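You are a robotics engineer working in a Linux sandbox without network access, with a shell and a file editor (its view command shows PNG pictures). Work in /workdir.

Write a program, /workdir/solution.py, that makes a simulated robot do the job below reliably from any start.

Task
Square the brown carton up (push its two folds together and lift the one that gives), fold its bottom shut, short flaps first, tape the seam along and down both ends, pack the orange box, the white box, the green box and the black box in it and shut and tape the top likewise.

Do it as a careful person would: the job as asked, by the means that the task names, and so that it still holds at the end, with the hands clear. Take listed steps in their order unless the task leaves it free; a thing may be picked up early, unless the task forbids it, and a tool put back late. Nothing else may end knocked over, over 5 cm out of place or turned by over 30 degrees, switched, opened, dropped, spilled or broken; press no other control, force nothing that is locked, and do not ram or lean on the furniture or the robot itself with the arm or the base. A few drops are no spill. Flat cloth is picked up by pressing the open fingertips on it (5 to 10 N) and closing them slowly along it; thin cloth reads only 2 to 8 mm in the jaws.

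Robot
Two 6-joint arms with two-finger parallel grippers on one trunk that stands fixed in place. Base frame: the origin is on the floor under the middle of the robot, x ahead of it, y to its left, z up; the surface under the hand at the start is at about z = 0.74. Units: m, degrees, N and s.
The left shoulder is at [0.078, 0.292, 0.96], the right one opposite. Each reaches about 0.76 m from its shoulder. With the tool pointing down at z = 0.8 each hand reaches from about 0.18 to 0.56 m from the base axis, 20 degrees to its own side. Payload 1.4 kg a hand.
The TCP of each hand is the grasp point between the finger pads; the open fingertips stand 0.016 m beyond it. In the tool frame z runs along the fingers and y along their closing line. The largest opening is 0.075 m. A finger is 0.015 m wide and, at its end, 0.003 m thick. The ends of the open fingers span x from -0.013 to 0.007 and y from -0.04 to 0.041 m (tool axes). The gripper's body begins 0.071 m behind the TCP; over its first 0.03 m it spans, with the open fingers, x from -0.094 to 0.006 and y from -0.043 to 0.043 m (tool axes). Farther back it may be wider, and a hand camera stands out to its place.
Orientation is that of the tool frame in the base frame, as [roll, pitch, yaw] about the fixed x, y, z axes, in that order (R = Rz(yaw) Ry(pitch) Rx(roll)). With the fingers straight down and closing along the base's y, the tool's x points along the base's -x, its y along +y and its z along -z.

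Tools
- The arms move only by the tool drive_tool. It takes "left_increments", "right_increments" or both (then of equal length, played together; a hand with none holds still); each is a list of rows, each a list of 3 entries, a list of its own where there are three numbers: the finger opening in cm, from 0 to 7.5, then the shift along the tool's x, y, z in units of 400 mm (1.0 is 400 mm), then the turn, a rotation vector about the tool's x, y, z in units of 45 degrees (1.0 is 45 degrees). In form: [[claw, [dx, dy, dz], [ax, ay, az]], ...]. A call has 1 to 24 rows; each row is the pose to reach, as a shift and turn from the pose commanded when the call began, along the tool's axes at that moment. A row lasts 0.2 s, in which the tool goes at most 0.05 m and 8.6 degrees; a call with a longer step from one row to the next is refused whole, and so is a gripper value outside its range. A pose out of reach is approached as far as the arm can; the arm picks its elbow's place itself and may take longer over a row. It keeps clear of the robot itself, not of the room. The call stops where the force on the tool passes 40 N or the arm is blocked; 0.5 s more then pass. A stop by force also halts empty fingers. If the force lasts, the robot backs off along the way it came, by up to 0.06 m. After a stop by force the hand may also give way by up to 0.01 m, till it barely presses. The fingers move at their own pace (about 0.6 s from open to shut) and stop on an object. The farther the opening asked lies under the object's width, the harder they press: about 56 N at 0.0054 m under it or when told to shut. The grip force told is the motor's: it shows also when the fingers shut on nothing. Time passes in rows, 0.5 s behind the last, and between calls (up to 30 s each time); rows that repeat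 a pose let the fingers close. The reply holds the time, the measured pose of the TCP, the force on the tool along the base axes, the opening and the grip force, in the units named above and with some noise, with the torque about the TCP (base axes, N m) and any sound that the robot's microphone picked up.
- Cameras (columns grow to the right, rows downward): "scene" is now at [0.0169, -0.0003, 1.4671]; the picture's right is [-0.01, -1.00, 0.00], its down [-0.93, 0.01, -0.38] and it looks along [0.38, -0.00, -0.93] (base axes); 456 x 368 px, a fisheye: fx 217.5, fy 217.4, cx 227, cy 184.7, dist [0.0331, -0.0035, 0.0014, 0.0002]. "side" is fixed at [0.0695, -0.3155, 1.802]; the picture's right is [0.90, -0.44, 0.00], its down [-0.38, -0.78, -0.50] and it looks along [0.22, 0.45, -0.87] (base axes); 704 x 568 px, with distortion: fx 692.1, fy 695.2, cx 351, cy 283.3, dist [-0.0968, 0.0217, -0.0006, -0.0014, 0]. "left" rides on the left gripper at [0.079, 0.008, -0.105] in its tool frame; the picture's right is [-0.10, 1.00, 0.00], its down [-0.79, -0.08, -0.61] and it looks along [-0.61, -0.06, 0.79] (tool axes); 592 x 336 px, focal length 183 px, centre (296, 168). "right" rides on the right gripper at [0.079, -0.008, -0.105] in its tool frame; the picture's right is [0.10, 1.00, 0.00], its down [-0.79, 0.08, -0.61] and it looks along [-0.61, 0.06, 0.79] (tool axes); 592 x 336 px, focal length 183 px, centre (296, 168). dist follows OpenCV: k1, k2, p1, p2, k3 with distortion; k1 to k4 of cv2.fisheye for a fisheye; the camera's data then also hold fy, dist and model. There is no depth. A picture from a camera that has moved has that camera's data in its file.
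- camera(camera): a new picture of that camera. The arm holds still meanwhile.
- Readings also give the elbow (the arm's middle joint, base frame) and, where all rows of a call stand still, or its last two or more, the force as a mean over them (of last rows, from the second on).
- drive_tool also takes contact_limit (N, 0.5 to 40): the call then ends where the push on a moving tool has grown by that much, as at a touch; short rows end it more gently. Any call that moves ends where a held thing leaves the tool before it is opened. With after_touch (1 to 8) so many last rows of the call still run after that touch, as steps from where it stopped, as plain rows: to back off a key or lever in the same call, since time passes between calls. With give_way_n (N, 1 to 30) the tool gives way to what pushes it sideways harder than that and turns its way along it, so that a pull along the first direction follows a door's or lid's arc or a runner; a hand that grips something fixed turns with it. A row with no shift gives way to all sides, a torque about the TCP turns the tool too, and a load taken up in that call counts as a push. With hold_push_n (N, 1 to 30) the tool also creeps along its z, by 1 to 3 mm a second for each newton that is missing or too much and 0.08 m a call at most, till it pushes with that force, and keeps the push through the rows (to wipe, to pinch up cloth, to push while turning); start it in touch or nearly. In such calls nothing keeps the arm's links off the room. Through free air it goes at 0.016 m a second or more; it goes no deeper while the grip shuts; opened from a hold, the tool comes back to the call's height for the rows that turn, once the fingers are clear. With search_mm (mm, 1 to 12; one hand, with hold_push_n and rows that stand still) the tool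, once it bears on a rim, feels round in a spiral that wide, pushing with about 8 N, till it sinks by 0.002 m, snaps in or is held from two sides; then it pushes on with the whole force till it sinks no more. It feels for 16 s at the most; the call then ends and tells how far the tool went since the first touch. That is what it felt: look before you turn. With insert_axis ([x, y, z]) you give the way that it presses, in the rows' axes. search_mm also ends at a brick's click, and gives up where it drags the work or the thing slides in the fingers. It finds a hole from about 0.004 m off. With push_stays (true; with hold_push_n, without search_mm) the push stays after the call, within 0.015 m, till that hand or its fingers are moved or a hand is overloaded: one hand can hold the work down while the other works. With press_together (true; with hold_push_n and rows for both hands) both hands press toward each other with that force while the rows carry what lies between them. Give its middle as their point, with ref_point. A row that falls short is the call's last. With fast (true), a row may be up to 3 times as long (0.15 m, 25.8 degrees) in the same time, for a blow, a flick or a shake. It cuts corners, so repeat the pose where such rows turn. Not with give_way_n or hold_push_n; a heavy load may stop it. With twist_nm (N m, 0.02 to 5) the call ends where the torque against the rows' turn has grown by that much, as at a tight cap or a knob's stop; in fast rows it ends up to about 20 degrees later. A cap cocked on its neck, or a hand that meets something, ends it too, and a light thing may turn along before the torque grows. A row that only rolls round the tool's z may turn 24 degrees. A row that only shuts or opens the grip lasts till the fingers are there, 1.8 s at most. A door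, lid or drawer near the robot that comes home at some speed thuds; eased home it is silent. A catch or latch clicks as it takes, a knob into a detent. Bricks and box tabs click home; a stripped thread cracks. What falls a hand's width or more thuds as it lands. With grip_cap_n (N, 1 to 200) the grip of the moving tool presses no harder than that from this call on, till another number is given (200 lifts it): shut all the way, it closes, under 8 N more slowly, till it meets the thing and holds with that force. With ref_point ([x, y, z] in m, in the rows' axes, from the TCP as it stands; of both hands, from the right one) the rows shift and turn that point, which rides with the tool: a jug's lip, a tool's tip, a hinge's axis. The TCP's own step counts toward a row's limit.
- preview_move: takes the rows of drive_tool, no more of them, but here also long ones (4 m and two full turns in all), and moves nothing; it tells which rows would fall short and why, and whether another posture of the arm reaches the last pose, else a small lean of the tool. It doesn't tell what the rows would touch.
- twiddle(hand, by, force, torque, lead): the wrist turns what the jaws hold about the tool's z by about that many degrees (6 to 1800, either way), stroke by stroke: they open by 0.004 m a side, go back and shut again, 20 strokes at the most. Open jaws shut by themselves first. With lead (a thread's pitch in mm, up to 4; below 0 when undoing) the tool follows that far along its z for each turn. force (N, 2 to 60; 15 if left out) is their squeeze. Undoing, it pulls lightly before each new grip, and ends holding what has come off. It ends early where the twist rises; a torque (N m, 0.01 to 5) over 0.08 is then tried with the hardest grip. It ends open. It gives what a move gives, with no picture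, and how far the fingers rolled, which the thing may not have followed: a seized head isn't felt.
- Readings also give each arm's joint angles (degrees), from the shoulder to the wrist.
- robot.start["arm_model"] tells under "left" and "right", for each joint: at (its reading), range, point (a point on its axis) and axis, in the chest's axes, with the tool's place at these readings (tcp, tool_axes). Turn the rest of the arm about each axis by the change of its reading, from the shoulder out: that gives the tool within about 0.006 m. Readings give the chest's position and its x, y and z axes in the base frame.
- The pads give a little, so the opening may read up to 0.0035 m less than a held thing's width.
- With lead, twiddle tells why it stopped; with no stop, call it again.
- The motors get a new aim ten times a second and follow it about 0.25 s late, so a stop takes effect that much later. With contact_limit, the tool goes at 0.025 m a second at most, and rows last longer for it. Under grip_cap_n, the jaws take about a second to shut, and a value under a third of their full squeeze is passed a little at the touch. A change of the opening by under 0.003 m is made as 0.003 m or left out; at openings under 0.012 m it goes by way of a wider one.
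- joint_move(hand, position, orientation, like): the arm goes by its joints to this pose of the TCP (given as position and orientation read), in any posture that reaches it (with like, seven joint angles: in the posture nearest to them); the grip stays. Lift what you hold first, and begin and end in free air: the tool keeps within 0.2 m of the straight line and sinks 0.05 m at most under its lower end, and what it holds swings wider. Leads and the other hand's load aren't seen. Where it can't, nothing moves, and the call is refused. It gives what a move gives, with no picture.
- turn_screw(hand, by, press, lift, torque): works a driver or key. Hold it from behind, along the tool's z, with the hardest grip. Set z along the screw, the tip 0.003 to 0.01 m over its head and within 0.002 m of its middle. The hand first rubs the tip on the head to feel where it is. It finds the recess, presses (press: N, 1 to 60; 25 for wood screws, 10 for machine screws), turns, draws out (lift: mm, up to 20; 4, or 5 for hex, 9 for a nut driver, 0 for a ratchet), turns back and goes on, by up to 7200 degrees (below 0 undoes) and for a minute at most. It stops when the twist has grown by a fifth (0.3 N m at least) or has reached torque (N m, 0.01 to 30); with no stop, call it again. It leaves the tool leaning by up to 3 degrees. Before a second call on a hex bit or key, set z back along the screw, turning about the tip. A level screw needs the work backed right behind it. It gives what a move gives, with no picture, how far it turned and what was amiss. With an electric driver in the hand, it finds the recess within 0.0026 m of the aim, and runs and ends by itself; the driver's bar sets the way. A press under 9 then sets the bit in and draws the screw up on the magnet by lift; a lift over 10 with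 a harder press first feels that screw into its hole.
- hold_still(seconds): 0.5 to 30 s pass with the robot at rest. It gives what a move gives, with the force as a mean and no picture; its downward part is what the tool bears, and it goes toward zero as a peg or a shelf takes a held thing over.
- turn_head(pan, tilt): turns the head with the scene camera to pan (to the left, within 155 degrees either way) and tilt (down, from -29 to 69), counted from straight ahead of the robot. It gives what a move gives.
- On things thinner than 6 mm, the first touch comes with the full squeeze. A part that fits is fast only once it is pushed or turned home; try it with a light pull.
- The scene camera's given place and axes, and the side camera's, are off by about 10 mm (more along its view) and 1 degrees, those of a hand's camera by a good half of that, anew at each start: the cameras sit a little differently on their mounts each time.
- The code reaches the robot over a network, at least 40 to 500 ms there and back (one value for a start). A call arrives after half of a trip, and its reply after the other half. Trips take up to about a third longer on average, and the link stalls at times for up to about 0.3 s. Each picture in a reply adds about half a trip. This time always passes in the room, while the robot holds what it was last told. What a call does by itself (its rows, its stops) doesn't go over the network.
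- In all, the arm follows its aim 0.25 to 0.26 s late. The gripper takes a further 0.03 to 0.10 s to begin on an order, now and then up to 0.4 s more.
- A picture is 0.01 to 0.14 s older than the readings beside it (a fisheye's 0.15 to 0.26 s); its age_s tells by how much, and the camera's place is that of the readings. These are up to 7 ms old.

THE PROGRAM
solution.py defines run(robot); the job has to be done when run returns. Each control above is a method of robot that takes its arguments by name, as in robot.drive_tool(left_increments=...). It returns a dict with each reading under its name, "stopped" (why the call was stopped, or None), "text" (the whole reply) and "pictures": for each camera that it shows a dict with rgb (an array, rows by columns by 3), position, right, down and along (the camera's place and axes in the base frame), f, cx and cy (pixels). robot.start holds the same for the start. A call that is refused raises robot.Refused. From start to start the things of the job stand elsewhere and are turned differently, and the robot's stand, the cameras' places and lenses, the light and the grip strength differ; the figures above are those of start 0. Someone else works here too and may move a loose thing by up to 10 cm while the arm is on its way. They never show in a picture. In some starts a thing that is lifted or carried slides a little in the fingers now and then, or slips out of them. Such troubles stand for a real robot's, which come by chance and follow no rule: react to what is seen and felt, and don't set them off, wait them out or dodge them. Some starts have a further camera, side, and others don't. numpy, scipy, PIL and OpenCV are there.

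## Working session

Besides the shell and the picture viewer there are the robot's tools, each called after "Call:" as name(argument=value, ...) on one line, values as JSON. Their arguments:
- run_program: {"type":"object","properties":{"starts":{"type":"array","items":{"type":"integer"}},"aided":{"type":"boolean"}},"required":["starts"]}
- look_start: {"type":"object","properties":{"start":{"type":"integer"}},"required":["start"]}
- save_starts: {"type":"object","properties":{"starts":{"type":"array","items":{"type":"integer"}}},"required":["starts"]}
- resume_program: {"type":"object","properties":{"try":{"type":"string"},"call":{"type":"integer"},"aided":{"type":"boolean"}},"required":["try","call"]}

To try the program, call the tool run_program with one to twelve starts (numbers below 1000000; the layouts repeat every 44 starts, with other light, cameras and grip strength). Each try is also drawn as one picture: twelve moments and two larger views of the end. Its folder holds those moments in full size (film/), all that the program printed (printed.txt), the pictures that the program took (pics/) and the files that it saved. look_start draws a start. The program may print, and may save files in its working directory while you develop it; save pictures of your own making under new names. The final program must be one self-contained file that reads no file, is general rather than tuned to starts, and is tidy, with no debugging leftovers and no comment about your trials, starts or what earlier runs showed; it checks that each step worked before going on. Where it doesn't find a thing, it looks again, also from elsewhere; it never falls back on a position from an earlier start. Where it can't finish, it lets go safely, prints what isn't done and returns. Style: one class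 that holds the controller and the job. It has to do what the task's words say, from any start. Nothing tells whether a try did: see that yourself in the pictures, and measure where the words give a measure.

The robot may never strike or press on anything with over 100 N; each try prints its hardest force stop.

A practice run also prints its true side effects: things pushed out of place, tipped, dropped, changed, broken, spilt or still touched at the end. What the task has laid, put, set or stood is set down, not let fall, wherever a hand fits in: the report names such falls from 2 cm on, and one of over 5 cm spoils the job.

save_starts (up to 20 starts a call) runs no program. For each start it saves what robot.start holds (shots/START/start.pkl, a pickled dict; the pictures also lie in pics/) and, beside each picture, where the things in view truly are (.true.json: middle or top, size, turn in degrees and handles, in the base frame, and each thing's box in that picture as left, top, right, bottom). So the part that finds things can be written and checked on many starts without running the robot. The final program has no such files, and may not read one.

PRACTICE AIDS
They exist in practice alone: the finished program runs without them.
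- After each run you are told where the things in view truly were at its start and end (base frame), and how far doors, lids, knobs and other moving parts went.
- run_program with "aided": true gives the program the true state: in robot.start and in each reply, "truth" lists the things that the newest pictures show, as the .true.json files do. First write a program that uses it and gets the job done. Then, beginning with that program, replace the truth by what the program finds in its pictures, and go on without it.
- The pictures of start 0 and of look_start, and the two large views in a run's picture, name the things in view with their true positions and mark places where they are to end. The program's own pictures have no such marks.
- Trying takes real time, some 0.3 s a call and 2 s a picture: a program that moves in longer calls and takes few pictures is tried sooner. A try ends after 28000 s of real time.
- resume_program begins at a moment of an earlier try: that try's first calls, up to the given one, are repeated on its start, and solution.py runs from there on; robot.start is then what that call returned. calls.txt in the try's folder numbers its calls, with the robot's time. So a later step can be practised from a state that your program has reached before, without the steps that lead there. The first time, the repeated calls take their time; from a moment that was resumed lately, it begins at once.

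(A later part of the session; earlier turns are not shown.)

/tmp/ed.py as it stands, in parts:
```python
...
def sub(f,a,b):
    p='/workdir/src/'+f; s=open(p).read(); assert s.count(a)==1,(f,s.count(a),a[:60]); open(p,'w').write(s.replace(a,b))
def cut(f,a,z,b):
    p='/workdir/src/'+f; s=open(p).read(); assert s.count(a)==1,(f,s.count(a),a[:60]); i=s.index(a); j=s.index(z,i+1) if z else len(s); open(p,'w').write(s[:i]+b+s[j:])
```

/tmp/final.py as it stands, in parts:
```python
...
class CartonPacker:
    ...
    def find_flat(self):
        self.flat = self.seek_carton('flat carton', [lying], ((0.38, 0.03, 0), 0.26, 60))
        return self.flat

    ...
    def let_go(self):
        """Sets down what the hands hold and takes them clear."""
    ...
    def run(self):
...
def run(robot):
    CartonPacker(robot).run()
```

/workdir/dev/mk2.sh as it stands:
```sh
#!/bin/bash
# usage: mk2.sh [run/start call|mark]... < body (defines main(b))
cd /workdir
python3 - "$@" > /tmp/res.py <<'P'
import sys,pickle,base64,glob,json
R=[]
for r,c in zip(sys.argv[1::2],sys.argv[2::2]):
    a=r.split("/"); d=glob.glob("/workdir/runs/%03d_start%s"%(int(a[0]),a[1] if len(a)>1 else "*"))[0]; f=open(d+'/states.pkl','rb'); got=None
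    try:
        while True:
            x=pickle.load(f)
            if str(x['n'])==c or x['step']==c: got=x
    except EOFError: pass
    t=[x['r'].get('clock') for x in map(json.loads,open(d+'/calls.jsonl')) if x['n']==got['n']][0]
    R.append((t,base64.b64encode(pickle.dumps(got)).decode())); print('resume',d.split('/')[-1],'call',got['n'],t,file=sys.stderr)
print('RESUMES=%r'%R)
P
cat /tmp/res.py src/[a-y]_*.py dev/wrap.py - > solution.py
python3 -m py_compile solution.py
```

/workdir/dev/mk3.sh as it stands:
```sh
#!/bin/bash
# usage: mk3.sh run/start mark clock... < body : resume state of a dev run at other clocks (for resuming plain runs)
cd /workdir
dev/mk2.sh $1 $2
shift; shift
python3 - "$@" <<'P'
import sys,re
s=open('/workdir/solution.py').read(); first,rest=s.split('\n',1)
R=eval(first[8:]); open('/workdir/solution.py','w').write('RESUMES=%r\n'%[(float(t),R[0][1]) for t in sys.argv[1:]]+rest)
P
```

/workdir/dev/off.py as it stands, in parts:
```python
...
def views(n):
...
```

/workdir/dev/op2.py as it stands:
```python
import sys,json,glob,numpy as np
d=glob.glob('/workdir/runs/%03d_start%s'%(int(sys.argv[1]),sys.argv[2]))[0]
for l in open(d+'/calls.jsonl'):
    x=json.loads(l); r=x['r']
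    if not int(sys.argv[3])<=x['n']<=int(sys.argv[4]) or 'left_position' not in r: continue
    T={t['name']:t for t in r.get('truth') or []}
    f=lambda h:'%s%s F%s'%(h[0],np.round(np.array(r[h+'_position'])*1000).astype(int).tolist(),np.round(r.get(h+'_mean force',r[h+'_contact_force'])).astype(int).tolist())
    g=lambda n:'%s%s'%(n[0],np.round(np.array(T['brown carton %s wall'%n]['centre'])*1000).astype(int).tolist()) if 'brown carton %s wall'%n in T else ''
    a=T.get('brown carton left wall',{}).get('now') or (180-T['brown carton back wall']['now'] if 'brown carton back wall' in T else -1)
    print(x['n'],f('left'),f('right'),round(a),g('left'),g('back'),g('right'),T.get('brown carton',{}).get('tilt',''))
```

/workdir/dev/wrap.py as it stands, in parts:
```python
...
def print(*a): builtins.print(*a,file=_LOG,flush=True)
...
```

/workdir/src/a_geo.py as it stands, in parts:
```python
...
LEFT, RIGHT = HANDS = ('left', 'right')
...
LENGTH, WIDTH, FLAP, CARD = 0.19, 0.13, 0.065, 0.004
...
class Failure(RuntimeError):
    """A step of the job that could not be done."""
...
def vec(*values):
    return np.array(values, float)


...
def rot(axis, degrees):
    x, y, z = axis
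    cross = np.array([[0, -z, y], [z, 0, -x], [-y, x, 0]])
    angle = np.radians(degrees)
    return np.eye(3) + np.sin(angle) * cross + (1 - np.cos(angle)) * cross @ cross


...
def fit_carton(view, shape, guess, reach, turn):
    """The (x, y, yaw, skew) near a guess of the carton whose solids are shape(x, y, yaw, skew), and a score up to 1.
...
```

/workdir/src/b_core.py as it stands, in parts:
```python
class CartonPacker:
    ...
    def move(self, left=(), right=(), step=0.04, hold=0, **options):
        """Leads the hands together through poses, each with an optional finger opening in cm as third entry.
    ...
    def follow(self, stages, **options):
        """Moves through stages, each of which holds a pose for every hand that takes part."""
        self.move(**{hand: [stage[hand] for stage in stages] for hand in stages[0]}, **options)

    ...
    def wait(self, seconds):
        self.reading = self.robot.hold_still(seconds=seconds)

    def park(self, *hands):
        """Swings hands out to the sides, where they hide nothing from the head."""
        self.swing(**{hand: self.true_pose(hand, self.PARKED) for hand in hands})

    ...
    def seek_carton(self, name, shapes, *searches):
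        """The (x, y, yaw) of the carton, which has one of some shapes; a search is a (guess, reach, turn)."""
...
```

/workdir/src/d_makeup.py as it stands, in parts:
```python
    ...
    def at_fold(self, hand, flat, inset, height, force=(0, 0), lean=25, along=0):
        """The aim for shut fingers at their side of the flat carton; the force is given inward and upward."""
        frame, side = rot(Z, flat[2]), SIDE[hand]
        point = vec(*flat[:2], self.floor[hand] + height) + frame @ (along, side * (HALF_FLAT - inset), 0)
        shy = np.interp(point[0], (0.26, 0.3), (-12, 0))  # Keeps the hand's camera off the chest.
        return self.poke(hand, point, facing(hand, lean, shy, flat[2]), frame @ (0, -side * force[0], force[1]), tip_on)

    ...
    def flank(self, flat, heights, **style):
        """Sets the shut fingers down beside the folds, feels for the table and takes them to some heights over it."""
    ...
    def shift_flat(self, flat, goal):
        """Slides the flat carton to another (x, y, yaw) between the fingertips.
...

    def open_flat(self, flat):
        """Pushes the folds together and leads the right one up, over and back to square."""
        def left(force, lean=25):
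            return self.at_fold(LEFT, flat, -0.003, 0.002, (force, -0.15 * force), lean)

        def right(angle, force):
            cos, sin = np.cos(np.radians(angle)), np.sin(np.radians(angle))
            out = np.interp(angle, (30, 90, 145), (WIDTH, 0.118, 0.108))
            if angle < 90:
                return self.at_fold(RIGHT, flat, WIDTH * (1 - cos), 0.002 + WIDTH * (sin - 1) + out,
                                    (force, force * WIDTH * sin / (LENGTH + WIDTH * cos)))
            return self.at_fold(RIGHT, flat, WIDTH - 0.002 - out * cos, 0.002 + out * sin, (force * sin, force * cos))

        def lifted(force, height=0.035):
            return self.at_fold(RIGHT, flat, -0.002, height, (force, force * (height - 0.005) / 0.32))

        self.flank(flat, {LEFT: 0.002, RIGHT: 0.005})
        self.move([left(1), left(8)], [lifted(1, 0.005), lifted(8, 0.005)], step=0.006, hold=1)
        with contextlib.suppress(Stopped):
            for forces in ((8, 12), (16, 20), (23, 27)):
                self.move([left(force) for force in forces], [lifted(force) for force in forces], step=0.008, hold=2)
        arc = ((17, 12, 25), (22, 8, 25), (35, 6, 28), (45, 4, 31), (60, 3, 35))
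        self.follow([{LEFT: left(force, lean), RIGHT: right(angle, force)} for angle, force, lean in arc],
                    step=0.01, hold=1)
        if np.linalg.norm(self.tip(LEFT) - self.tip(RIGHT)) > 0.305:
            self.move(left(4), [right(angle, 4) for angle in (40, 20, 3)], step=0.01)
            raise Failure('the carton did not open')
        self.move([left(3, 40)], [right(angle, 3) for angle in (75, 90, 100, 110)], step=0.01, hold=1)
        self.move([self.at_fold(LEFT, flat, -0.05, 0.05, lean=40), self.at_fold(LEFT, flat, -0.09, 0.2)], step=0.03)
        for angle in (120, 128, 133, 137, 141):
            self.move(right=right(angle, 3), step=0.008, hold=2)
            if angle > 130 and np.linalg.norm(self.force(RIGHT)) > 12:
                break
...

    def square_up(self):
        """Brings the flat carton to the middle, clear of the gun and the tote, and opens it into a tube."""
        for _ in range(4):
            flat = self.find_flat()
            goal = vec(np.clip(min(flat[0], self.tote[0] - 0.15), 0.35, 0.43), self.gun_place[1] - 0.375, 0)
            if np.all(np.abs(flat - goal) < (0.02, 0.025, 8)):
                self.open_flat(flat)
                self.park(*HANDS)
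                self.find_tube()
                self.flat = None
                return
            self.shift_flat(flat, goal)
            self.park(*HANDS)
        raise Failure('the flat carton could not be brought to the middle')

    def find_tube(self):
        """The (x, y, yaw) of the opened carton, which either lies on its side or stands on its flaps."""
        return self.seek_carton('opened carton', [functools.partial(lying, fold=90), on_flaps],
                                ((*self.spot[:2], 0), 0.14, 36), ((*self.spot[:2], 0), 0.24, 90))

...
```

```bash
cd /workdir; cp src/d_makeup.py /tmp/d_makeup_old.py; cat > /tmp/e.py <<'E'
exec(open('/workdir/dev/ed.py').read())
sub('d_makeup.py','''    def open_flat(self, flat):
        """Pushes the folds together and leads the right one up, over and back to square."""
        def left(force, lean=25):
            return self.at_fold(LEFT, flat, -0.003, 0.002, (force, -0.15 * force), lean)
''','''    def open_flat(self, flat, opened):
        """Pushes the folds together and leads the right one on from some angle: up, over and back to square.

        The left fingers stay on the mat, since a push on the upper ply keeps the flat carton shut.
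        """
        def left(force, lean=25):
            return self.at_fold(LEFT, flat, -0.003, 0, (force, -0.15 * force), lean)
''')
sub('d_makeup.py','''        self.flank(flat, {LEFT: 0.002, RIGHT: 0.005})
        self.move([left(1), left(8)], [lifted(1, 0.005), lifted(8, 0.005)], step=0.006, hold=1)
        with contextlib.suppress(Stopped):
            for forces in ((8, 12), (16, 20), (23, 27)):
                self.move([left(force) for force in forces], [lifted(force) for force in forces], step=0.008, hold=2)
        arc = ((17, 12, 25), (22, 8, 25), (35, 6, 28), (45, 4, 31), (60, 3, 35))
        self.follow([{LEFT: left(force, lean), RIGHT: right(angle, force)} for angle, force, lean in arc],
                    step=0.01, hold=1)
''','''        self.flank(flat, {LEFT: 0, RIGHT: 0.005})
        if opened > 5:
            self.move([left(0), left(4)], [right(opened - 4, 0), right(opened - 4, 4)], step=0.006, hold=1)
        else:
            self.move([left(1), left(8)], [lifted(1, 0.005), lifted(8, 0.005)], step=0.006, hold=1)
            with contextlib.suppress(Stopped):
                for forces in ((8, 12), (16, 20), (23, 27)):
                    self.move([left(force) for force in forces], [lifted(force) for force in forces], step=0.008, hold=2)
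        arc = ((17, 12, 25), (22, 8, 25), (35, 6, 28), (45, 4, 31), (60, 3, 35))
        self.follow([{LEFT: left(force if opened < 5 else min(force, 7), lean),
                      RIGHT: right(angle, force if opened < 5 else min(force, 7))}
                     for angle, force, lean in arc if angle > opened], step=0.01, hold=1)
''')
cut('d_makeup.py','    def square_up(self):','    def find_tube(self):','''    def find_opening(self):
        """The (x, y, yaw) that the lying carton would have if it were pressed flat, and the angle that it is open by."""
        angles = {functools.partial(lying, fold=angle): angle for angle in (2, 10, 18, 28, 40, 55, 72, 90)}
        place = self.seek_carton('lying carton', angles, ((0.38, 0.03, 0), 0.26, 60))
        opened = angles[self.shape]
        return place - WIDTH / 2 * (1 - np.cos(np.radians(opened))) * rot(Z, place[2]) @ Y, opened

    def square_up(self):
        """Brings the flat carton to the middle, clear of the gun and the tote, and opens it into a tube."""
        self.flat = None
        for _ in range(5):
            flat, opened = self.find_opening()
            if opened > 60:
                return
            goal = vec(np.clip(min(flat[0], self.tote[0] - 0.15), 0.35, 0.43), self.gun_place[1] - 0.375, 0)
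            if opened > 5 or np.all(np.abs(flat - goal) < (0.02, 0.025, 8)):
                self.open_flat(flat, opened)
            else:
                self.shift_flat(flat, goal)
            self.park(*HANDS)
        raise Failure('the carton could not be squared up')

''')
E
python3 /tmp/e.py; sed -n '/def square_up/,/def find_carton/p' src/d_makeup.py | tail -12; cat dev/off.py | head -40
cat > /tmp/q.py <<'E'
exec(open('/workdir/dev/off.py').read())
import time
for r in [(96,2032),(95,2032),(93,321),(93,308),(93,312),(93,341),(93,342),(93,330),(93,313),(93,307),(92,233),(91,207),(91,210),(90,1044),(90,1045)]:
    try: vs=[v for v in views(r) if v['camera']=='scene' and 'square_up' in v['why'] and ('find_flat' in v['why'] or 'find_tube' in v['why'])]
    except Exception as e: print(r,e); continue
    for v in vs:
        t=time.time()
        sc=[fit_carton(v,functools.partial(lying,fold=a),(0.38,0.03,0),0.26,60)[1] for a in (2,10,18,28,40,55,72,90)]
        print(r,v['n'],'tube' if 'find_tube' in v['why'] else 'flat',np.round(sc,2),'%.1fs'%(time.time()-t),flush=True)
E
timeout 250 python3 /tmp/q.py
```

```text
                self.open_flat(flat, opened)
            else:
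                self.shift_flat(flat, goal)
            self.park(*HANDS)
        raise Failure('the carton could not be squared up')

    def find_tube(self):
        """The (x, y, yaw) of the opened carton, which either lies on its side or stands on its flaps."""
        return self.seek_carton('opened carton', [functools.partial(lying, fold=90), on_flaps],
                                ((*self.spot[:2], 0), 0.14, 36), ((*self.spot[:2], 0), 0.24, 90))

    def find_carton(self, stance, *states):
# offline: exec the sources
import glob,pickle,sys,json
sys.path.insert(0,'/workdir/dev')
exec(''.join(open(f).read() for f in sorted(glob.glob('/workdir/src/[a-y]_*.py'))))
np.set_printoptions(precision=4,suppress=True,linewidth=220)
from tr import truth,flat_true
def save(p,im): cv2.imwrite(p,np.ascontiguousarray(np.clip(im,0,255).astype(np.uint8)[:,:,::-1]))
class Fake:
    def __init__(s,st): s.start=pickle.load(open(f'/workdir/shots/{st}/start.pkl','rb'))
    def camera(s,camera): return s.start
def rundir(n): return glob.glob('/workdir/runs/'+('%03d_start%d'%n if isinstance(n,tuple) else f'{int(n):03d}_*'))[0]
def views(n):
    vs=pickle.load(open(rundir(n)+'/views.pkl','rb'))
    import os
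    gains={}; d=rundir(n)+'/pics/'
    files={c:sorted(f for f in os.listdir(d) if f.endswith(c+'.png') and not f.startswith('000')) for c in ('scene','left','right')}
    count={c:0 for c in files}
    for v in vs:
        c=v['camera']; v.setdefault('barred',[v.get('placard',FAR_AWAY)]); v.setdefault('doubt',1e-4)
        if len(files[c])==sum(w['camera']==c for w in vs):
            raw=cv2.imread(d+files[c][count[c]])[...,::-1]; count[c]+=1
            if c not in gains: gains[c]=white_balance(raw,white_balance(raw,np.ones(3)))
            v['rgb']=balanced(raw,white_balance(raw,gains[c]))
        else: v['rgb']=v['rgb'].astype(np.float32)
    return vs
def state(n,call=None):
    f=open(rundir(n)+'/states.pkl','rb'); got=None
    try:
        while True:
            x=pickle.load(f)
            if call is None or x['n']==call or x['step']==call: got=x
    except EOFError: pass
    b=CartonPacker(Fake(int(rundir(n).split('start')[1])%44)); vars(b).update(got['vars']); return b
def draw(view,solids,k=2,colour=None,reach=3):
    im=view['rgb'].copy(); im[view['clear']==0]=im[view['clear']==0]*0.6+(60,0,60)
    im=cv2.resize(im,None,fx=k,fy=k,interpolation=cv2.INTER_CUBIC)
    if solids:
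        w,n=outline(view,solids); px=project(view,w@np.concatenate(solids))
        off=find_edges(view,px,n,colour,reach) if colour and len(px) else np.zeros(len(px))
        for p,o in zip(px,off):
(96, 2032) 219 flat [0.92 0.88 0.61 0.62 0.52 0.15 0.13 0.12] 2.0s
(96, 2032) 250 flat [0.69 0.98 0.9  0.74 0.59 0.26 0.28 0.53] 1.9s
(96, 2032) 277 tube [0.45 0.68 1.   0.97 0.73 0.37 0.42 0.66] 2.0s
(95, 2032) 219 flat [0.92 0.88 0.62 0.62 0.52 0.31 0.14 0.16] 2.1s
(95, 2032) 246 tube [0.22 0.16 0.07 0.1  0.11 0.16 0.91 0.92] 2.2s
(93, 321) 126 flat [1.   0.99 0.84 0.61 0.32 0.22 0.73 0.8 ] 2.1s
(93, 321) 142 flat [0.95 0.87 0.7  0.74 0.56 0.22 0.   0.  ] 2.0s
(93, 321) 168 tube [0.17 0.23 0.14 0.52 0.44 0.83 0.84 0.92] 2.1s
(93, 308) 135 flat [0.97 0.93 0.89 0.76 0.65 0.   0.   0.  ] 1.9s
(93, 308) 151 flat [0.97 0.89 0.7  0.68 0.54 0.17 0.   0.  ] 1.8s
(93, 308) 176 tube [0.13 0.17 0.28 0.51 0.46 0.42 0.81 0.93] 1.8s
(93, 312) 170 flat [0.95 0.91 0.92 0.74 0.61 0.63 0.64 0.59] 1.7s
(93, 312) 186 flat [0.97 0.9  0.73 0.59 0.3  0.42 0.   0.  ] 1.7s
(93, 312) 211 tube [0.2  0.2  0.21 0.44 0.33 0.63 0.63 0.91] 1.9s
(93, 341) 195 flat [0.99 0.89 0.71 0.65 0.33 0.42 0.   0.  ] 2.0s
(93, 341) 211 flat [0.92 0.85 0.64 0.64 0.61 0.34 0.   0.  ] 1.9s
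(93, 341) 236 tube [0.09 0.12 0.19 0.52 0.41 0.48 0.85 0.93] 1.9s
(93, 342) 179 flat [0.98 0.79 0.74 0.51 0.22 0.42 0.17 0.16] 2.1s
(93, 342) 195 flat [0.97 0.81 0.71 0.65 0.37 0.42 0.17 0.13] 1.8s
(93, 342) 222 tube [0.14 0.27 0.27 0.2  0.21 0.64 0.59 0.95] 1.8s
(93, 330) 188 flat [0.97 0.77 0.53 0.46 0.61 0.46 0.14 0.12] 1.9s
(93, 330) 214 tube [0.27 0.23 0.12 0.17 0.16 0.44 0.9  0.93] 1.9s
(93, 313) 186 flat [0.94 0.88 0.65 0.65 0.6  0.38 0.48 0.27] 1.9s
(93, 313) 202 flat [0.89 0.91 0.64 0.66 0.59 0.34 0.26 0.  ] 1.9s
(93, 313) 228 tube [0.15 0.33 0.35 0.14 0.18 0.22 0.86 0.97] 2.0s
(93, 307) 164 flat [0.97 0.88 0.71 0.49 0.24 0.35 0.   0.18] 1.9s
(93, 307) 180 flat [0.93 0.85 0.66 0.68 0.56 0.19 0.25 0.  ] 1.8s
(93, 307) 205 tube [0.16 0.38 0.19 0.13 0.16 0.79 0.8  0.93] 2.0s
(92, 233) 147 flat [0.96 0.97 0.85 0.54 0.35 0.59 0.7  0.82] 2.2s
(92, 233) 163 flat [0.97 0.83 0.76 0.69 0.57 0.41 0.   0.  ] 2.0s
(92, 233) 188 tube [0.23 0.22 0.15 0.47 0.44 0.83 0.87 0.95] 1.9s
(91, 207) 178 flat [0.97 0.8  0.5  0.42 0.48 0.52 0.52 0.18] 2.0s
(91, 207) 194 flat [0.96 0.85 0.66 0.66 0.5  0.34 0.15 0.  ] 2.0s
(91, 207) 221 tube [0.14 0.27 0.39 0.36 0.31 0.73 0.77 0.92] 2.0s
(91, 210) 269 flat [0.96 0.83 0.72 0.44 0.24 0.17 0.13 0.16] 2.0s
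(91, 210) 285 flat [0.93 0.86 0.62 0.54 0.26 0.1  0.15 0.16] 1.9s
(91, 210) 312 tube [0.38 0.18 0.29 0.26 0.38 0.57 0.64 0.9 ] 1.9s
(90, 1044) 165 flat [0.99 0.98 0.9  0.57 0.   0.   0.73 0.79] 1.9s
(90, 1044) 181 flat [0.98 0.76 0.64 0.66 0.58 0.32 0.   0.  ] 2.0s
(90, 1044) 207 tube [0.13 0.16 0.36 0.51 0.42 0.42 0.78 0.95] 2.1s
(90, 1045) 161 flat [0.93 0.87 0.69 0.57 0.33 0.33 0.   0.  ] 1.5s
(90, 1045) 177 flat [0.96 0.87 0.63 0.65 0.62 0.39 0.   0.  ] 1.6s
(90, 1045) 202 tube [0.23 0.14 0.23 0.48 0.42 0.46 0.88 0.98] 1.5s
```

```bash
cd /workdir; cp /tmp/d_makeup_old.py src/d_makeup.py; cat > /tmp/e.py <<'E'
exec(open('/workdir/dev/ed.py').read())
sub('d_makeup.py','''    def open_flat(self, flat):
        """Pushes the folds together and leads the right one up, over and back to square."""
        def left(force, lean=25):
            return self.at_fold(LEFT, flat, -0.003, 0.002, (force, -0.15 * force), lean)
''','''    def open_flat(self, flat, ajar):
        """Pushes the folds together and leads the right one up, over and back to square.

        The left fingers keep low, as a push on the upper ply holds the carton shut. One that is ajar needs little force.
        """
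        def left(force, lean=25):
            return self.at_fold(LEFT, flat, -0.003, 0, (force, -0.15 * force), lean)
''')
sub('d_makeup.py','''        self.flank(flat, {LEFT: 0.002, RIGHT: 0.005})
''','''        self.flank(flat, {LEFT: 0, RIGHT: 0.005})
''')
sub('d_makeup.py','''            for forces in ((8, 12), (16, 20), (23, 27)):
''','''            for forces in [(8, 10)] if ajar else [(8, 12), (16, 20), (23, 27)]:
''')
cut('d_makeup.py','    def square_up(self):','    def find_tube(self):','''    def find_opening(self):
        """The (x, y, yaw) that the lying carton would have if it were pressed flat, and the angle that it is open by."""
        angles = {functools.partial(lying, fold=angle): angle for angle in (2, 11, 22, 35, 52, 72, 90)}
        place = self.seek_carton('lying carton', angles, ((0.38, 0.03, 0), 0.26, 60))
        angle = angles[self.shape]
        return place - WIDTH / 2 * (1 - np.cos(np.radians(angle))) * rot(Z, place[2]) @ Y, angle

    def square_up(self):
        """Brings the flat carton to the middle, clear of the gun and the tote, and opens it till it stays a tube."""
        for _ in range(5):
            flat, angle = self.find_opening() if self.flat is None else (self.find_flat(), 0)
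            if angle > 60:
                return
            goal = vec(np.clip(min(flat[0], self.tote[0] - 0.15), 0.35, 0.43), self.gun_place[1] - 0.375, 0)
            if angle > 5 or np.all(np.abs(flat - goal) < (0.02, 0.025, 8)):
                self.flat = None
                self.open_flat(flat, angle > 5)
            else:
                self.shift_flat(flat, goal)
            self.park(*HANDS)
        raise Failure('the carton could not be squared up')

''')
E
python3 /tmp/e.py; echo "LAST='squared'" | dev/mk3.sh 95/2032 lined 385.8
```

```text
resume 095_start2032 call 218 375.0
```

Call:
resume_program(try="094_start2032", call=227, aided=true)

```text
start 2032: the program ran to its end; ended at 454 s after 28 calls; force stops 0; side effects: none; picture: runs/097_start2032/film.png
truly, at the start (base frame, m): brown carton middle [0.423, 0.038, 0.742], turned -85.0 degrees; orange box middle [0.659, -0.111, 0.757], turned -6.0 degrees; brown carton inside top [0.384, 0.034, 0.808], turned -85.0 degrees; white box middle [0.591, -0.019, 0.757], turned -79.0 degrees; green box middle [0.614, 0.122, 0.757], turned -162.0 degrees; black box middle [0.722, 0.006, 0.757], turned -77.0 degrees; brown carton back bottom flap middle [0.356, -0.099, 0.75], turned to 0.0 degrees (shut 90.0, open 0.0); brown carton back wall middle [0.435, -0.092, 0.75], turned to 178.0 degrees (shut 90.0, open 0.0); brown carton left bottom flap middle [0.346, 0.061, 0.748], turned to 0.0 degrees (shut 90.0, open 0.0); brown carton left wall middle [0.421, 0.068, 0.748], turned to 2.0 degrees (shut 90.0, open 0.0); brown carton front bottom flap middle [0.345, 0.031, 0.742], turned to 0.0 degrees (shut 90.0, open 0.0); brown carton left top flap middle [0.495, 0.074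, 0.748], turned to 0.0 degrees (shut 90.0, open 0.0); red tape gun middle [0.482, 0.339, 0.769], turned 12.0 degrees; brown carton back top flap middle [0.513, -0.085, 0.75], turned to 0.0 degrees (shut 90.0, open 0.0); brown carton front top flap middle [0.502, 0.044, 0.742], turned to 0.0 degrees (shut 90.0, open 0.0); roll hub middle [0.39, 0.505, 0.756], turned -90.0 degrees
truly, at the end (base frame, m): orange box middle [0.409, -0.303, 0.757], turned -1.0 degrees; brown carton inside top [0.384, 0.039, 0.808], turned -85.0 degrees; white box middle [0.412, -0.384, 0.757], turned -1.0 degrees; green box middle [0.411, -0.465, 0.757], turned 180.0 degrees; black box middle [0.411, -0.544, 0.757], turned 180.0 degrees; roll hub middle [0.39, 0.505, 0.756], turned -90.0 degrees; clamp disc middle [0.4, 0.645, 0.747], turned -90.0 degrees; white guide roller middle [0.505, 0.485, 0.762], turned -90.0 degrees; guard film roll middle [0.39, 0.785, 0.755], turned -90.0 degrees; red tape gun middle [0.482, 0.339, 0.769], turned 12.0 degrees
truly, parts that move: brown carton back bottom flap turns from 90 (shut) to 0 (open) degrees: 0 at the start, 0 to 0.5 on the way, 0.5 at the end; brown carton back wall turns from 90 (shut) to 0 (open) degrees: 178 at the start, 45 to 178 on the way, 87.8 at the end; brown carton left bottom flap turns from 90 (shut) to 0 (open) degrees: 0 at the start, 0 to 0.3 on the way, 0.3 at the end; brown carton left wall turns from 90 (shut) to 0 (open) degrees: 2 at the start, 2 to 135 on the way, 92.2 at the end; brown carton front bottom flap turns from 90 (shut) to 0 (open) degrees: 0 at the start, 0 to 0.1 on the way, 0.1 at the end; brown carton left top flap turns from 90 (shut) to 0 (open) degrees: 0 at the start, 0 to 3.2 on the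 way, 1.3 at the end; brown carton back top flap turns from 90 (shut) to 0 (open) degrees: 0 at the start, 0 to 0 on the way, 0 at the end; brown carton front top flap turns from 90 (shut) to 0 (open) degrees: 0 at the start, 0 to 0.1 on the way, 0.1 at the end
```

```bash
cd /workdir; cat runs/097_start2032/log.txt | cut -c1-200; python3 dev/op2.py 97 2032 224 246 | cut -c1-170
```

```text
   carton [ 0.428 -0.027  5.    -0.017] 0.91 
   confirm [-0. -0.  0.] [106  94]
   carton [  0.487   0.071 -61.991   0.001] 0.13 {'fold': 2}
   carton [ 0.521  0.021  2.812 -0.252] 0.36 {'fold': 11}
   carton [ 0.457  0.041 65.889 -0.126] 0.13 {'fold': 22}
   carton [ 0.467  0.096  5.387 -0.145] 0.43 {'fold': 35}
   carton [ 0.445  0.086  4.536 -0.314] 0.48 {'fold': 52}
   carton [0.423 0.061 4.823 6.911] 0.85 {'fold': 72}
   carton [0.423 0.047 4.753 1.183] 0.96 {'fold': 90}
== MARK squared call 246 t=454
The carton is packed, and shut and taped at both ends.
224 l[411, 152, 777] F[0, 0, 2] r[444, -210, 771] F[-4, 1, 2] 2 l[421, 67, 748] b[435, -92, 750] r[437, -122, 744] 
225 l[410, 152, 757] F[-1, 2, 7] r[443, -209, 755] F[-1, -4, 12] 2 l[421, 67, 748] b[435, -92, 750] r[437, -122, 744] 
226 l[410, 152, 759] F[2, 1, 1] r[444, -209, 759] F[2, 0, -1] 2 l[421, 67, 748] b[435, -92, 750] r[437, -122, 744] 
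227 l[410, 150, 758] F[2, 5, 7] r[444, -204, 761] F[3, 0, -2] 2 l[421, 67, 748] b[435, -92, 750] r[437, -122, 744] 
228 l[410, 149, 758] F[1, 7, 8] r[442, -200, 761] F[3, 0, -2] 2 l[421, 67, 748] b[435, -92, 750] r[437, -122, 744] 
229 l[410, 149, 759] F[1, 8, 8] r[442, -197, 761] F[1, 0, -2] 2 l[421, 67, 748] b[435, -92, 750] r[437, -122, 744] 
230 l[414, 134, 760] F[-2, 7, 1] r[442, -189, 764] F[4, -9, 1] 2 l[421, 70, 748] b[434, -90, 750] r[437, -120, 744] 
231 l[414, 133, 760] F[-1, 11, 2] r[442, -185, 796] F[1, -10, 0] 7 l[421, 71, 757] b[435, -87, 776] r[438, -119, 766] 
232 l[414, 130, 761] F[-1, 21, 4] r[441, -180, 801] F[2, -19, 3] 19 l[421, 73, 766] b[434, -83, 787] r[437, -118, 763] 
233 l[414, 127, 761] F[-6, 28, 5] r[440, -176, 803] F[3, -28, 7] 20 l[421, 74, 767] b[434, -83, 789] r[437, -117, 764] 
234 l[413, 141, 758] F[-1, 2, 1] r[436, -124, 872] F[4, -4, 4] 60 l[418, 105, 802] b[429, -24, 859] r[435, -88, 799] 
235 l[412, 146, 758] F[-2, 14, 3] r[426, -19, 883] F[-1, -8, 12] 110 l[414, 157, 810] b[421, 81, 871] r[430, -36, 806] 
236 l[411, 225, 955] F[0, 0, 0] r[426, -11, 880] F[0, 0, 5] 114 l[414, 162, 802] b[420, 93, 864] r[430, -30, 804] 
237 l[407, 226, 955] F[0, 0, -1] r[424, 6, 870] F[-3, 0, 5] 124 l[413, 171, 797] b[418, 111, 854] r[429, -21, 799] 
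238 l[407, 226, 956] F[0, 0, -1] r[424, 11, 854] F[-4, -2, 2] 130 l[413, 177, 792] b[417, 123, 845] r[428, -15, 795] 
239 l[407, 226, 956] F[1, 0, -1] r[423, 16, 846] F[-2, -2, 2] 134 l[413, 180, 789] b[417, 129, 839] r[428, -11, 792] 
240 l[407, 226, 956] F[1, 0, -1] r[422, 18, 843] F[-3, -5, 7] 135 l[412, 181, 788] b[417, 131, 837] r[428, -11, 791] 
241 l[407, 226, 956] F[1, 0, -1] r[422, 20, 842] F[-1, -10, 15] 135 l[412, 181, 788] b[417, 131, 837] r[428, -10, 791] 
242 l[407, 226, 957] F[1, 0, 0] r[422, 22, 842] F[0, -8, 15] 135 l[412, 184, 788] b[416, 134, 837] r[428, -8, 791] 
243 l[407, 226, 957] F[0, 1, 0] r[435, -97, 850] F[4, 2, 0] 92 l[416, 141, 809] b[423, 47, 875] r[431, -52, 809] 
244 l[407, 226, 957] F[1, 0, 0] r[446, -133, 956] F[1, 0, -1] 92 l[416, 141, 809] b[423, 47, 875] r[431, -52, 809] 
245 l[166, 522, 1016] F[0, 1, -1] r[163, -518, 1014] F[0, -2, 1] -1    
```

```bash
cd /workdir; cat > /tmp/e.py <<'E'
exec(open('/workdir/dev/ed.py').read())
sub('d_makeup.py','return self.at_fold(LEFT, flat, -0.003, 0, (force, -0.15 * force), lean)','return self.at_fold(LEFT, flat, -0.003, -0.0005, (force, -0.15 * force), lean)')
sub('d_makeup.py','self.flank(flat, {LEFT: 0, RIGHT: 0.005})','self.flank(flat, {LEFT: 0.002, RIGHT: 0.005})')
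E
python3 /tmp/e.py; cat > /tmp/body_old.py <<'E'
LAST='squared'
def main(b):
    at=b.at_fold
    b.at_fold=lambda h,flat,inset,height,*a,**k: at(h,flat,inset,0.002 if height==-0.0005 else height,*a,**k)
    b.robot.dump=lambda *a:None
    for i in range(OLD):
        try: b.open_flat(b.find_flat(),False); b.park(*HANDS)
        except Failure as e: print('old failed',e); b.let_go()
    del b.at_fold
    b.flat=None; print('--- new',b.robot.n)
    b.run()
E
(echo OLD=2; cat /tmp/body_old.py) | dev/mk3.sh 95/2032 lined 385.8
```

```text
resume 095_start2032 call 218 375.0
```

Call:
resume_program(try="094_start2032", call=227, aided=true)

```text
start 2032: the program ran to its end; ended at 492 s after 55 calls; force stops 0; side effects: none; picture: runs/098_start2032/film.png
truly, at the start (base frame, m): brown carton middle [0.423, 0.038, 0.742], turned -85.0 degrees; orange box middle [0.659, -0.111, 0.757], turned -6.0 degrees; brown carton inside top [0.384, 0.034, 0.808], turned -85.0 degrees; white box middle [0.591, -0.019, 0.757], turned -79.0 degrees; green box middle [0.614, 0.122, 0.757], turned -162.0 degrees; black box middle [0.722, 0.006, 0.757], turned -77.0 degrees; brown carton back bottom flap middle [0.356, -0.099, 0.75], turned to 0.0 degrees (shut 90.0, open 0.0); brown carton back wall middle [0.435, -0.092, 0.75], turned to 178.0 degrees (shut 90.0, open 0.0); brown carton left bottom flap middle [0.346, 0.061, 0.748], turned to 0.0 degrees (shut 90.0, open 0.0); brown carton left wall middle [0.421, 0.068, 0.748], turned to 2.0 degrees (shut 90.0, open 0.0); brown carton front bottom flap middle [0.345, 0.031, 0.742], turned to 0.0 degrees (shut 90.0, open 0.0); brown carton left top flap middle [0.495, 0.074, 0.748], turned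 to 0.0 degrees (shut 90.0, open 0.0); red tape gun middle [0.482, 0.339, 0.769], turned 12.0 degrees; brown carton back top flap middle [0.513, -0.085, 0.75], turned to 0.0 degrees (shut 90.0, open 0.0); brown carton front top flap middle [0.502, 0.044, 0.742], turned to 0.0 degrees (shut 90.0, open 0.0); roll hub middle [0.39, 0.505, 0.756], turned -90.0 degrees
truly, at the end (base frame, m): brown carton middle [0.425, 0.043, 0.742], turned -86.0 degrees; orange box middle [0.409, -0.303, 0.757], turned -1.0 degrees; brown carton inside top [0.385, 0.04, 0.808], turned -86.0 degrees; white box middle [0.412, -0.384, 0.757], turned -1.0 degrees; green box middle [0.411, -0.465, 0.757], turned 180.0 degrees; black box middle [0.411, -0.544, 0.757], turned 180.0 degrees; roll hub middle [0.39, 0.505, 0.756], turned -90.0 degrees; clamp disc middle [0.4, 0.645, 0.747], turned -90.0 degrees; white guide roller middle [0.505, 0.485, 0.762], turned -90.0 degrees; guard film roll middle [0.39, 0.785, 0.755], turned -90.0 degrees; red tape gun middle [0.482, 0.339, 0.769], turned 12.0 degrees
truly, parts that move: brown carton back bottom flap turns from 90 (shut) to 0 (open) degrees: 0 at the start, 0 to 0.5 on the way, 0.5 at the end; brown carton back wall turns from 90 (shut) to 0 (open) degrees: 178 at the start, 45 to 178 on the way, 87.8 at the end; brown carton left bottom flap turns from 90 (shut) to 0 (open) degrees: 0 at the start, 0 to 0.3 on the way, 0.2 at the end; brown carton left wall turns from 90 (shut) to 0 (open) degrees: 2 at the start, 2 to 135 on the way, 92.2 at the end; brown carton front bottom flap turns from 90 (shut) to 0 (open) degrees: 0 at the start, 0 to 0.1 on the way, 0.1 at the end; brown carton left top flap turns from 90 (shut) to 0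 (open) degrees: 0 at the start, 0 to 3.2 on the way, 1.3 at the end; brown carton back top flap turns from 90 (shut) to 0 (open) degrees: 0 at the start, 0 to 0 on the way, 0 at the end; brown carton front top flap turns from 90 (shut) to 0 (open) degrees: 0 at the start, 0 to 0.1 on the way, 0.1 at the end
```

```bash
cd /workdir; cat runs/098_start2032/log.txt | cut -c1-200; python3 dev/op2.py 98 2032 275 340 | cut -c1-170;  (echo OLD=1; cat /tmp/body_old.py) | dev/mk3.sh 95/2032 lined 385.8
```

```text
   carton [ 0.428 -0.027  5.    -0.017] 0.91 
   confirm [-0. -0.  0.] [106  94]
   carton [ 0.539  0.022  2.951 -0.146] 0.38 
   carton [  0.48    0.086 -64.391  -0.   ] 0.16 
   carton [  0.487   0.072 -65.419   0.008] 0.17 
   carton [ 0.428 -0.016  3.712 -0.089] 0.00 
   carton [ 0.417  0.105  4.297 -0.025] 0.00 
old failed the flat carton was not found
--- new 272
   carton [ 0.537  0.06   2.69  -0.161] 0.19 {'fold': 2}
   carton [ 0.471  0.051 64.071  0.03 ] 0.09 {'fold': 11}
   carton [ 0.462  0.045 67.011  0.317] 0.09 {'fold': 22}
   carton [ 0.443  0.03  64.747  0.072] 0.13 {'fold': 35}
   carton [0.445 0.087 4.6   0.021] 0.47 {'fold': 52}
   carton [0.424 0.062 4.495 6.768] 0.89 {'fold': 72}
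   carton [0.424 0.048 4.657 1.512] 0.91 {'fold': 90}
== MARK squared call 273 t=491
The carton is packed, and shut and taped at both ends.resume 095_start2032 call 218 375.0
```

```bash
cd /workdir; cat > /tmp/body_ajar.py <<'E'
LAST='squared'
def main(b):
    b.robot.dump=lambda *a:None
    follow=b.follow; k=[0]
    def cutoff(stages,**o):
        k[0]+=1
        if k[0]==1: follow(stages[:2],**o); raise Failure('cut 1')
        if k[0]==2: follow(stages,**o); b.wait(12); raise Failure('cut 2')
        follow(stages,**o)
    b.follow=cutoff
    b.run()
E
dev/mk3.sh 95/2032 lined 385.8 < /tmp/body_ajar.py
```

```text
resume 095_start2032 call 218 375.0
```

Call:
resume_program(try="094_start2032", call=227, aided=true)

```text
start 2032: the program ran to its end; ended at 605 s after 126 calls; force stops 2, the hardest at 50 N; side effects: none; picture: runs/099_start2032/film.png
truly, at the start (base frame, m): brown carton middle [0.423, 0.038, 0.742], turned -85.0 degrees; orange box middle [0.659, -0.111, 0.757], turned -6.0 degrees; brown carton inside top [0.384, 0.034, 0.808], turned -85.0 degrees; white box middle [0.591, -0.019, 0.757], turned -79.0 degrees; green box middle [0.614, 0.122, 0.757], turned -162.0 degrees; black box middle [0.722, 0.006, 0.757], turned -77.0 degrees; brown carton back bottom flap middle [0.356, -0.099, 0.75], turned to 0.0 degrees (shut 90.0, open 0.0); brown carton back wall middle [0.435, -0.092, 0.75], turned to 178.0 degrees (shut 90.0, open 0.0); brown carton left bottom flap middle [0.346, 0.061, 0.748], turned to 0.0 degrees (shut 90.0, open 0.0); brown carton left wall middle [0.421, 0.068, 0.748], turned to 2.0 degrees (shut 90.0, open 0.0); brown carton front bottom flap middle [0.345, 0.031, 0.742], turned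 to 0.0 degrees (shut 90.0, open 0.0); brown carton left top flap middle [0.495, 0.074, 0.748], turned to 0.0 degrees (shut 90.0, open 0.0); red tape gun middle [0.482, 0.339, 0.769], turned 12.0 degrees; brown carton back top flap middle [0.513, -0.085, 0.75], turned to 0.0 degrees (shut 90.0, open 0.0); brown carton front top flap middle [0.502, 0.044, 0.742], turned to 0.0 degrees (shut 90.0, open 0.0); roll hub middle [0.39, 0.505, 0.756], turned -90.0 degrees
truly, at the end (base frame, m): orange box middle [0.409, -0.303, 0.757], turned -1.0 degrees; brown carton inside top [0.356, 0.183, 0.808], turned -80.0 degrees; white box middle [0.412, -0.384, 0.757], turned -1.0 degrees; green box middle [0.411, -0.465, 0.757], turned 180.0 degrees; black box middle [0.411, -0.544, 0.757], turned 180.0 degrees; roll hub middle [0.39, 0.505, 0.756], turned -90.0 degrees; brown carton left bottom flap middle [0.311, 0.237, 0.799], turned to 0.2 degrees (shut 90.0, open 0.0); clamp disc middle [0.4, 0.645, 0.747], turned -90.0 degrees; brown carton left wall middle [0.384, 0.251, 0.8], turned to 57.4 degrees (shut 90.0, open 0.0); white guide roller middle [0.505, 0.485, 0.762], turned -90.0 degrees; brown carton left top flap middle [0.458, 0.264, 0.799], turned to 1.2 degrees (shut 90.0, open 0.0); red tape gun middle [0.482, 0.339, 0.769], turned 12.0 degrees; guard film roll middle [0.39, 0.785, 0.755], turned -90.0 degrees; brown carton front bottom flap middle [0.318, 0.176, 0.742], turned to 0.8 degrees (shut 90.0, open 0.0)
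truly, parts that move: brown carton back bottom flap turns from 90 (shut) to 0 (open) degrees: 0 at the start, 0 to 0.5 on the way, 0.5 at the end; brown carton back wall turns from 90 (shut) to 0 (open) degrees: 178 at the start, 75.1 to 178 on the way, 122.6 at the end; brown carton left bottom flap turns from 90 (shut) to 0 (open) degrees: 0 at the start, 0 to 0.3 on the way, 0.2 at the end; brown carton left wall turns from 90 (shut) to 0 (open) degrees: 2 at the start, 2 to 104.9 on the way, 57.4 at the end; brown carton front bottom flap turns from 90 (shut) to 0 (open) degrees: 0 at the start, 0 to 1 on the way, 0.8 at the end; brown carton left top flap turns from 90 (shut) to 0 (open) degrees: 0 at the start, 0 to 3.3 on the way, 1.2 at the end; brown carton back top flap turns from 90 (shut) to 0 (open) degrees: 0 at the start, 0 to 0.2 on the way, 0.2 at the end; brown carton front top flap turns from 90 (shut) to 0 (open) degrees: 0 at the start, 0 to 0.7 on the way, 0.7 at the end
```

```bash
cd /workdir; cat runs/099_start2032/log.txt | cut -c1-140; python3 dev/op2.py 99 2032 228 340 | awk '{ if ($0 ~ /l\[[0-9]*, [0-9]*, 7[0-9][0-9]\] F/) print }' | cut -c1-150 | grep -v "F\[-\?[0-3], -\?[0-2], -\?[0-3]\] r.*F\[-\?[0-4], -\?[0-2], -\?[0-3]\]"
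```

```text
   carton [ 0.428 -0.027  5.    -0.017] 0.91 
   confirm [-0. -0.  0.] [106  94]
#234 FAILED squared | cut 1 | cutoff<open_flat<square_up
#234  l[0.415 0.133 0.741] F[-1.  9.  4.] r[ 0.442 -0.178  0.794] F[  3. -12.   1.] right wall=2   
   carton [ 0.427 -0.013  5.573 -0.045] 0.91 {'fold': 2}
   carton [ 0.423 -0.011  4.268 -1.994] 0.80 {'fold': 11}
   carton [ 0.425 -0.007  4.604  0.175] 0.66 {'fold': 22}
   carton [ 0.426 -0.003  5.696 -0.833] 0.64 {'fold': 35}
   carton [ 0.382 -0.003 11.032 -5.712] 0.28 {'fold': 52}
   carton [ 0.372 -0.012 46.576 -0.024] 0.17 {'fold': 72}
   carton [  0.378  -0.01  -63.634   0.377] 0.17 {'fold': 90}
   confirm [-0. -0.  0.] [108  97]
#265 FAILED squared | cut 2 | cutoff<open_flat<square_up
#265  l[0.413 0.15  0.739] F[-2.  3.  2.] r[ 0.435 -0.106  0.855] F[ 2. -5.  5.] right wall=60   
   carton [0.431 0.001 8.314 0.208] 0.48 {'fold': 2}
   carton [0.432 0.003 7.73  0.865] 0.74 {'fold': 11}
   carton [0.428 0.006 7.025 0.478] 0.98 {'fold': 22}
   carton [ 0.425  0.008  6.067 -8.853] 0.81 {'fold': 35}
   carton [ 0.426  0.008  5.53  -8.503] 0.44 {'fold': 52}
   carton [ 0.374 -0.016  6.962 -0.71 ] 0.43 {'fold': 72}
   carton [  0.403  -0.019 -75.093 -13.517] 0.47 {'fold': 90}
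   confirm [-0. -0.  0.] [73 72]
#302 heard thud
   carton [  0.451   0.168 -61.536  -0.005] 0.21 {'fold': 2}
   carton [  0.441   0.167 -64.704  -0.02 ] 0.22 {'fold': 11}
   carton [0.395 0.178 8.777 0.119] 0.37 {'fold': 22}
   carton [ 0.407  0.158 21.44   0.624] 0.24 {'fold': 35}
   carton [ 0.401  0.158 11.01   6.495] 0.90 {'fold': 52}
   carton [  0.4     0.156  10.171 -12.622] 0.89 {'fold': 72}
   carton [ 0.396  0.131  5.114 10.44 ] 0.52 {'fold': 90}
   confirm [ 0.  0. -0.] [76 71]
#310 STOPPED stopped in row 2 (left hand): the force on the tool passed its limit at 50 N (the readings are from after the 
#310 FAILED squared | stopped in row 2 (left hand): the force on the tool passed its limit at 50 N (the readings | play<play<settle<flank<op
#310  l[0.361 0.306 0.775] F[ 1.  7. 16.] r[ 0.441 -0.043  0.757] F[-3. -1. -0.] right wall=57   
   carton [  0.445   0.172 -57.478  -0.036] 0.19 {'fold': 2}
   carton [  0.441   0.173 -62.448  -0.006] 0.20 {'fold': 11}
   carton [ 0.397  0.177  9.086 -0.105] 0.39 {'fold': 22}
   carton [ 0.408  0.158 20.945  0.308] 0.22 {'fold': 35}
   carton [ 0.401  0.157 10.244  6.695] 0.92 {'fold': 52}
   carton [  0.4     0.156   9.84  -12.896] 0.90 {'fold': 72}
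   carton [ 0.395  0.13   4.867 10.353] 0.52 {'fold': 90}
   confirm [-0. -0.  0.] [75 69]
#329 STOPPED stopped in row 2 (left hand): the force on the tool passed its limit at 40 N (the readings are from after the 
#329 FAILED squared | stopped in row 2 (left hand): the force on the tool passed its limit at 40 N (the readings | play<play<move<settle<fla
#329  l[0.367 0.307 0.777] F[3. 4. 4.] r[ 0.437 -0.043  0.772] F[ 0.  0. -0.] right wall=57   
   carton [  0.449   0.167 -64.659   0.016] 0.22 {'fold': 2}
   carton [  0.442   0.167 -64.727   0.029] 0.24 {'fold': 11}
   carton [0.397 0.177 9.432 0.224] 0.36 {'fold': 22}
   carton [ 0.409  0.157 20.882  0.352] 0.22 {'fold': 35}
   carton [ 0.402  0.157 10.296  6.538] 0.86 {'fold': 52}
   carton [  0.401   0.156   9.434 -12.621] 0.88 {'fold': 72}
   carton [ 0.395  0.131  5.122 10.571] 0.51 {'fold': 90}
== MARK squared call 344 t=604
The carton is packed, and shut and taped at both ends.
230 l[412, 133, 761] F[0, 8, 4] r[440, -190, 762] F[2, -8, -2] 2 l[421, 69, 748] b[435, -91, 750] r[437, -121, 744] 
231 l[412, 132, 762] F[-4, 12, 6] r[442, -187, 793] F[1, -11, 0] 2 l[421, 69, 754] b[436, -89, 772] r[439, -120, 769] 
232 l[412, 129, 762] F[-3, 22, 6] r[442, -184, 796] F[5, -20, 1] 2 l[421, 69, 754] b[436, -89, 773] r[439, -120, 770] 
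233 l[412, 126, 762] F[-4, 28, 8] r[441, -182, 797] F[3, -27, 2] 2 l[421, 69, 755] b[436, -89, 774] r[439, -120, 771] 
234 l[412, 133, 761] F[-1, 9, 4] r[442, -184, 808] F[3, -12, 1] 2 l[421, 70, 757] b[436, -87, 783] r[439, -118, 781] 
235 l[412, 151, 773] F[-1, 5, -2] r[440, -172, 813] F[0, -5, -1] 2 l[420, 86, 767] b[434, -72, 789] r[437, -102, 787] 
255 l[406, 165, 757] F[-1, 3, 9] r[442, -195, 755] F[-2, -3, 11] 2 l[418, 81, 748] b[434, -78, 750] r[437, -109, 744] 
260 l[411, 146, 760] F[-3, 8, 1] r[441, -177, 762] F[4, -8, -1] 2 l[419, 81, 748] b[434, -78, 750] r[437, -108, 744] 
261 l[411, 145, 760] F[-1, 12, 2] r[442, -174, 794] F[1, -11, 0] 2 l[419, 82, 754] b[435, -76, 773] r[438, -107, 769] 
262 l[411, 142, 760] F[-5, 21, 3] r[440, -168, 798] F[2, -19, 2] 18 l[418, 84, 765] b[434, -72, 785] r[437, -106, 762] 
263 l[411, 140, 760] F[-7, 28, 7] r[438, -164, 804] F[2, -28, 7] 20 l[418, 85, 768] b[434, -71, 790] r[437, -105, 764] 
264 l[409, 154, 758] F[-2, 3, 2] r[435, -114, 870] F[2, -7, 5] 59 l[415, 115, 801] b[429, -14, 857] r[435, -77, 798] 
265 l[409, 154, 758] F[-2, 3, 2] r[435, -113, 871] F[2, -5, 5] 60 l[415, 116, 802] b[428, -13, 858] r[435, -76, 799] 
286 l[403, 181, 757] F[-2, 2, 8] r[450, -181, 755] F[1, -3, 10] 23 l[416, 100, 771] b[435, -54, 796] r[439, -90, 767] 
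291 l[408, 155, 762] F[-3, 5, 0] r[445, -152, 767] F[2, -7, 0] 23 l[417, 94, 773] b[435, -61, 797] r[440, -97, 767] 
292 l[413, 147, 766] F[-2, 3, 0] r[445, -141, 803] F[2, -2, 0] 43 l[419, 95, 794] b[436, -49, 834] r[442, -96, 785] 
294 l[405, 170, 757] F[-1, 4, 1] r[426, -12, 869] F[-3, -13, 4] 84 l[406, 178, 808] b[415, 106, 907] r[429, -2, 876] 
309 l[356, 314, 787] F[0, 12, 30] r[441, -48, 774] F[-1, 1, 1] 57 l[383, 251, 800] b[407, 122, 855] r[419, 61, 798] 
310 l[359, 315, 791] F[1, 7, 16] r[440, -48, 774] F[-3, -1, 0] 57 l[383, 251, 800] b[407, 121, 855] r[419, 61, 798] 
329 l[364, 316, 793] F[3, 4, 4] r[437, -48, 788] F[0, 0, 0] 57 l[384, 251, 800] b[407, 121, 855] r[419, 61, 798] 
```

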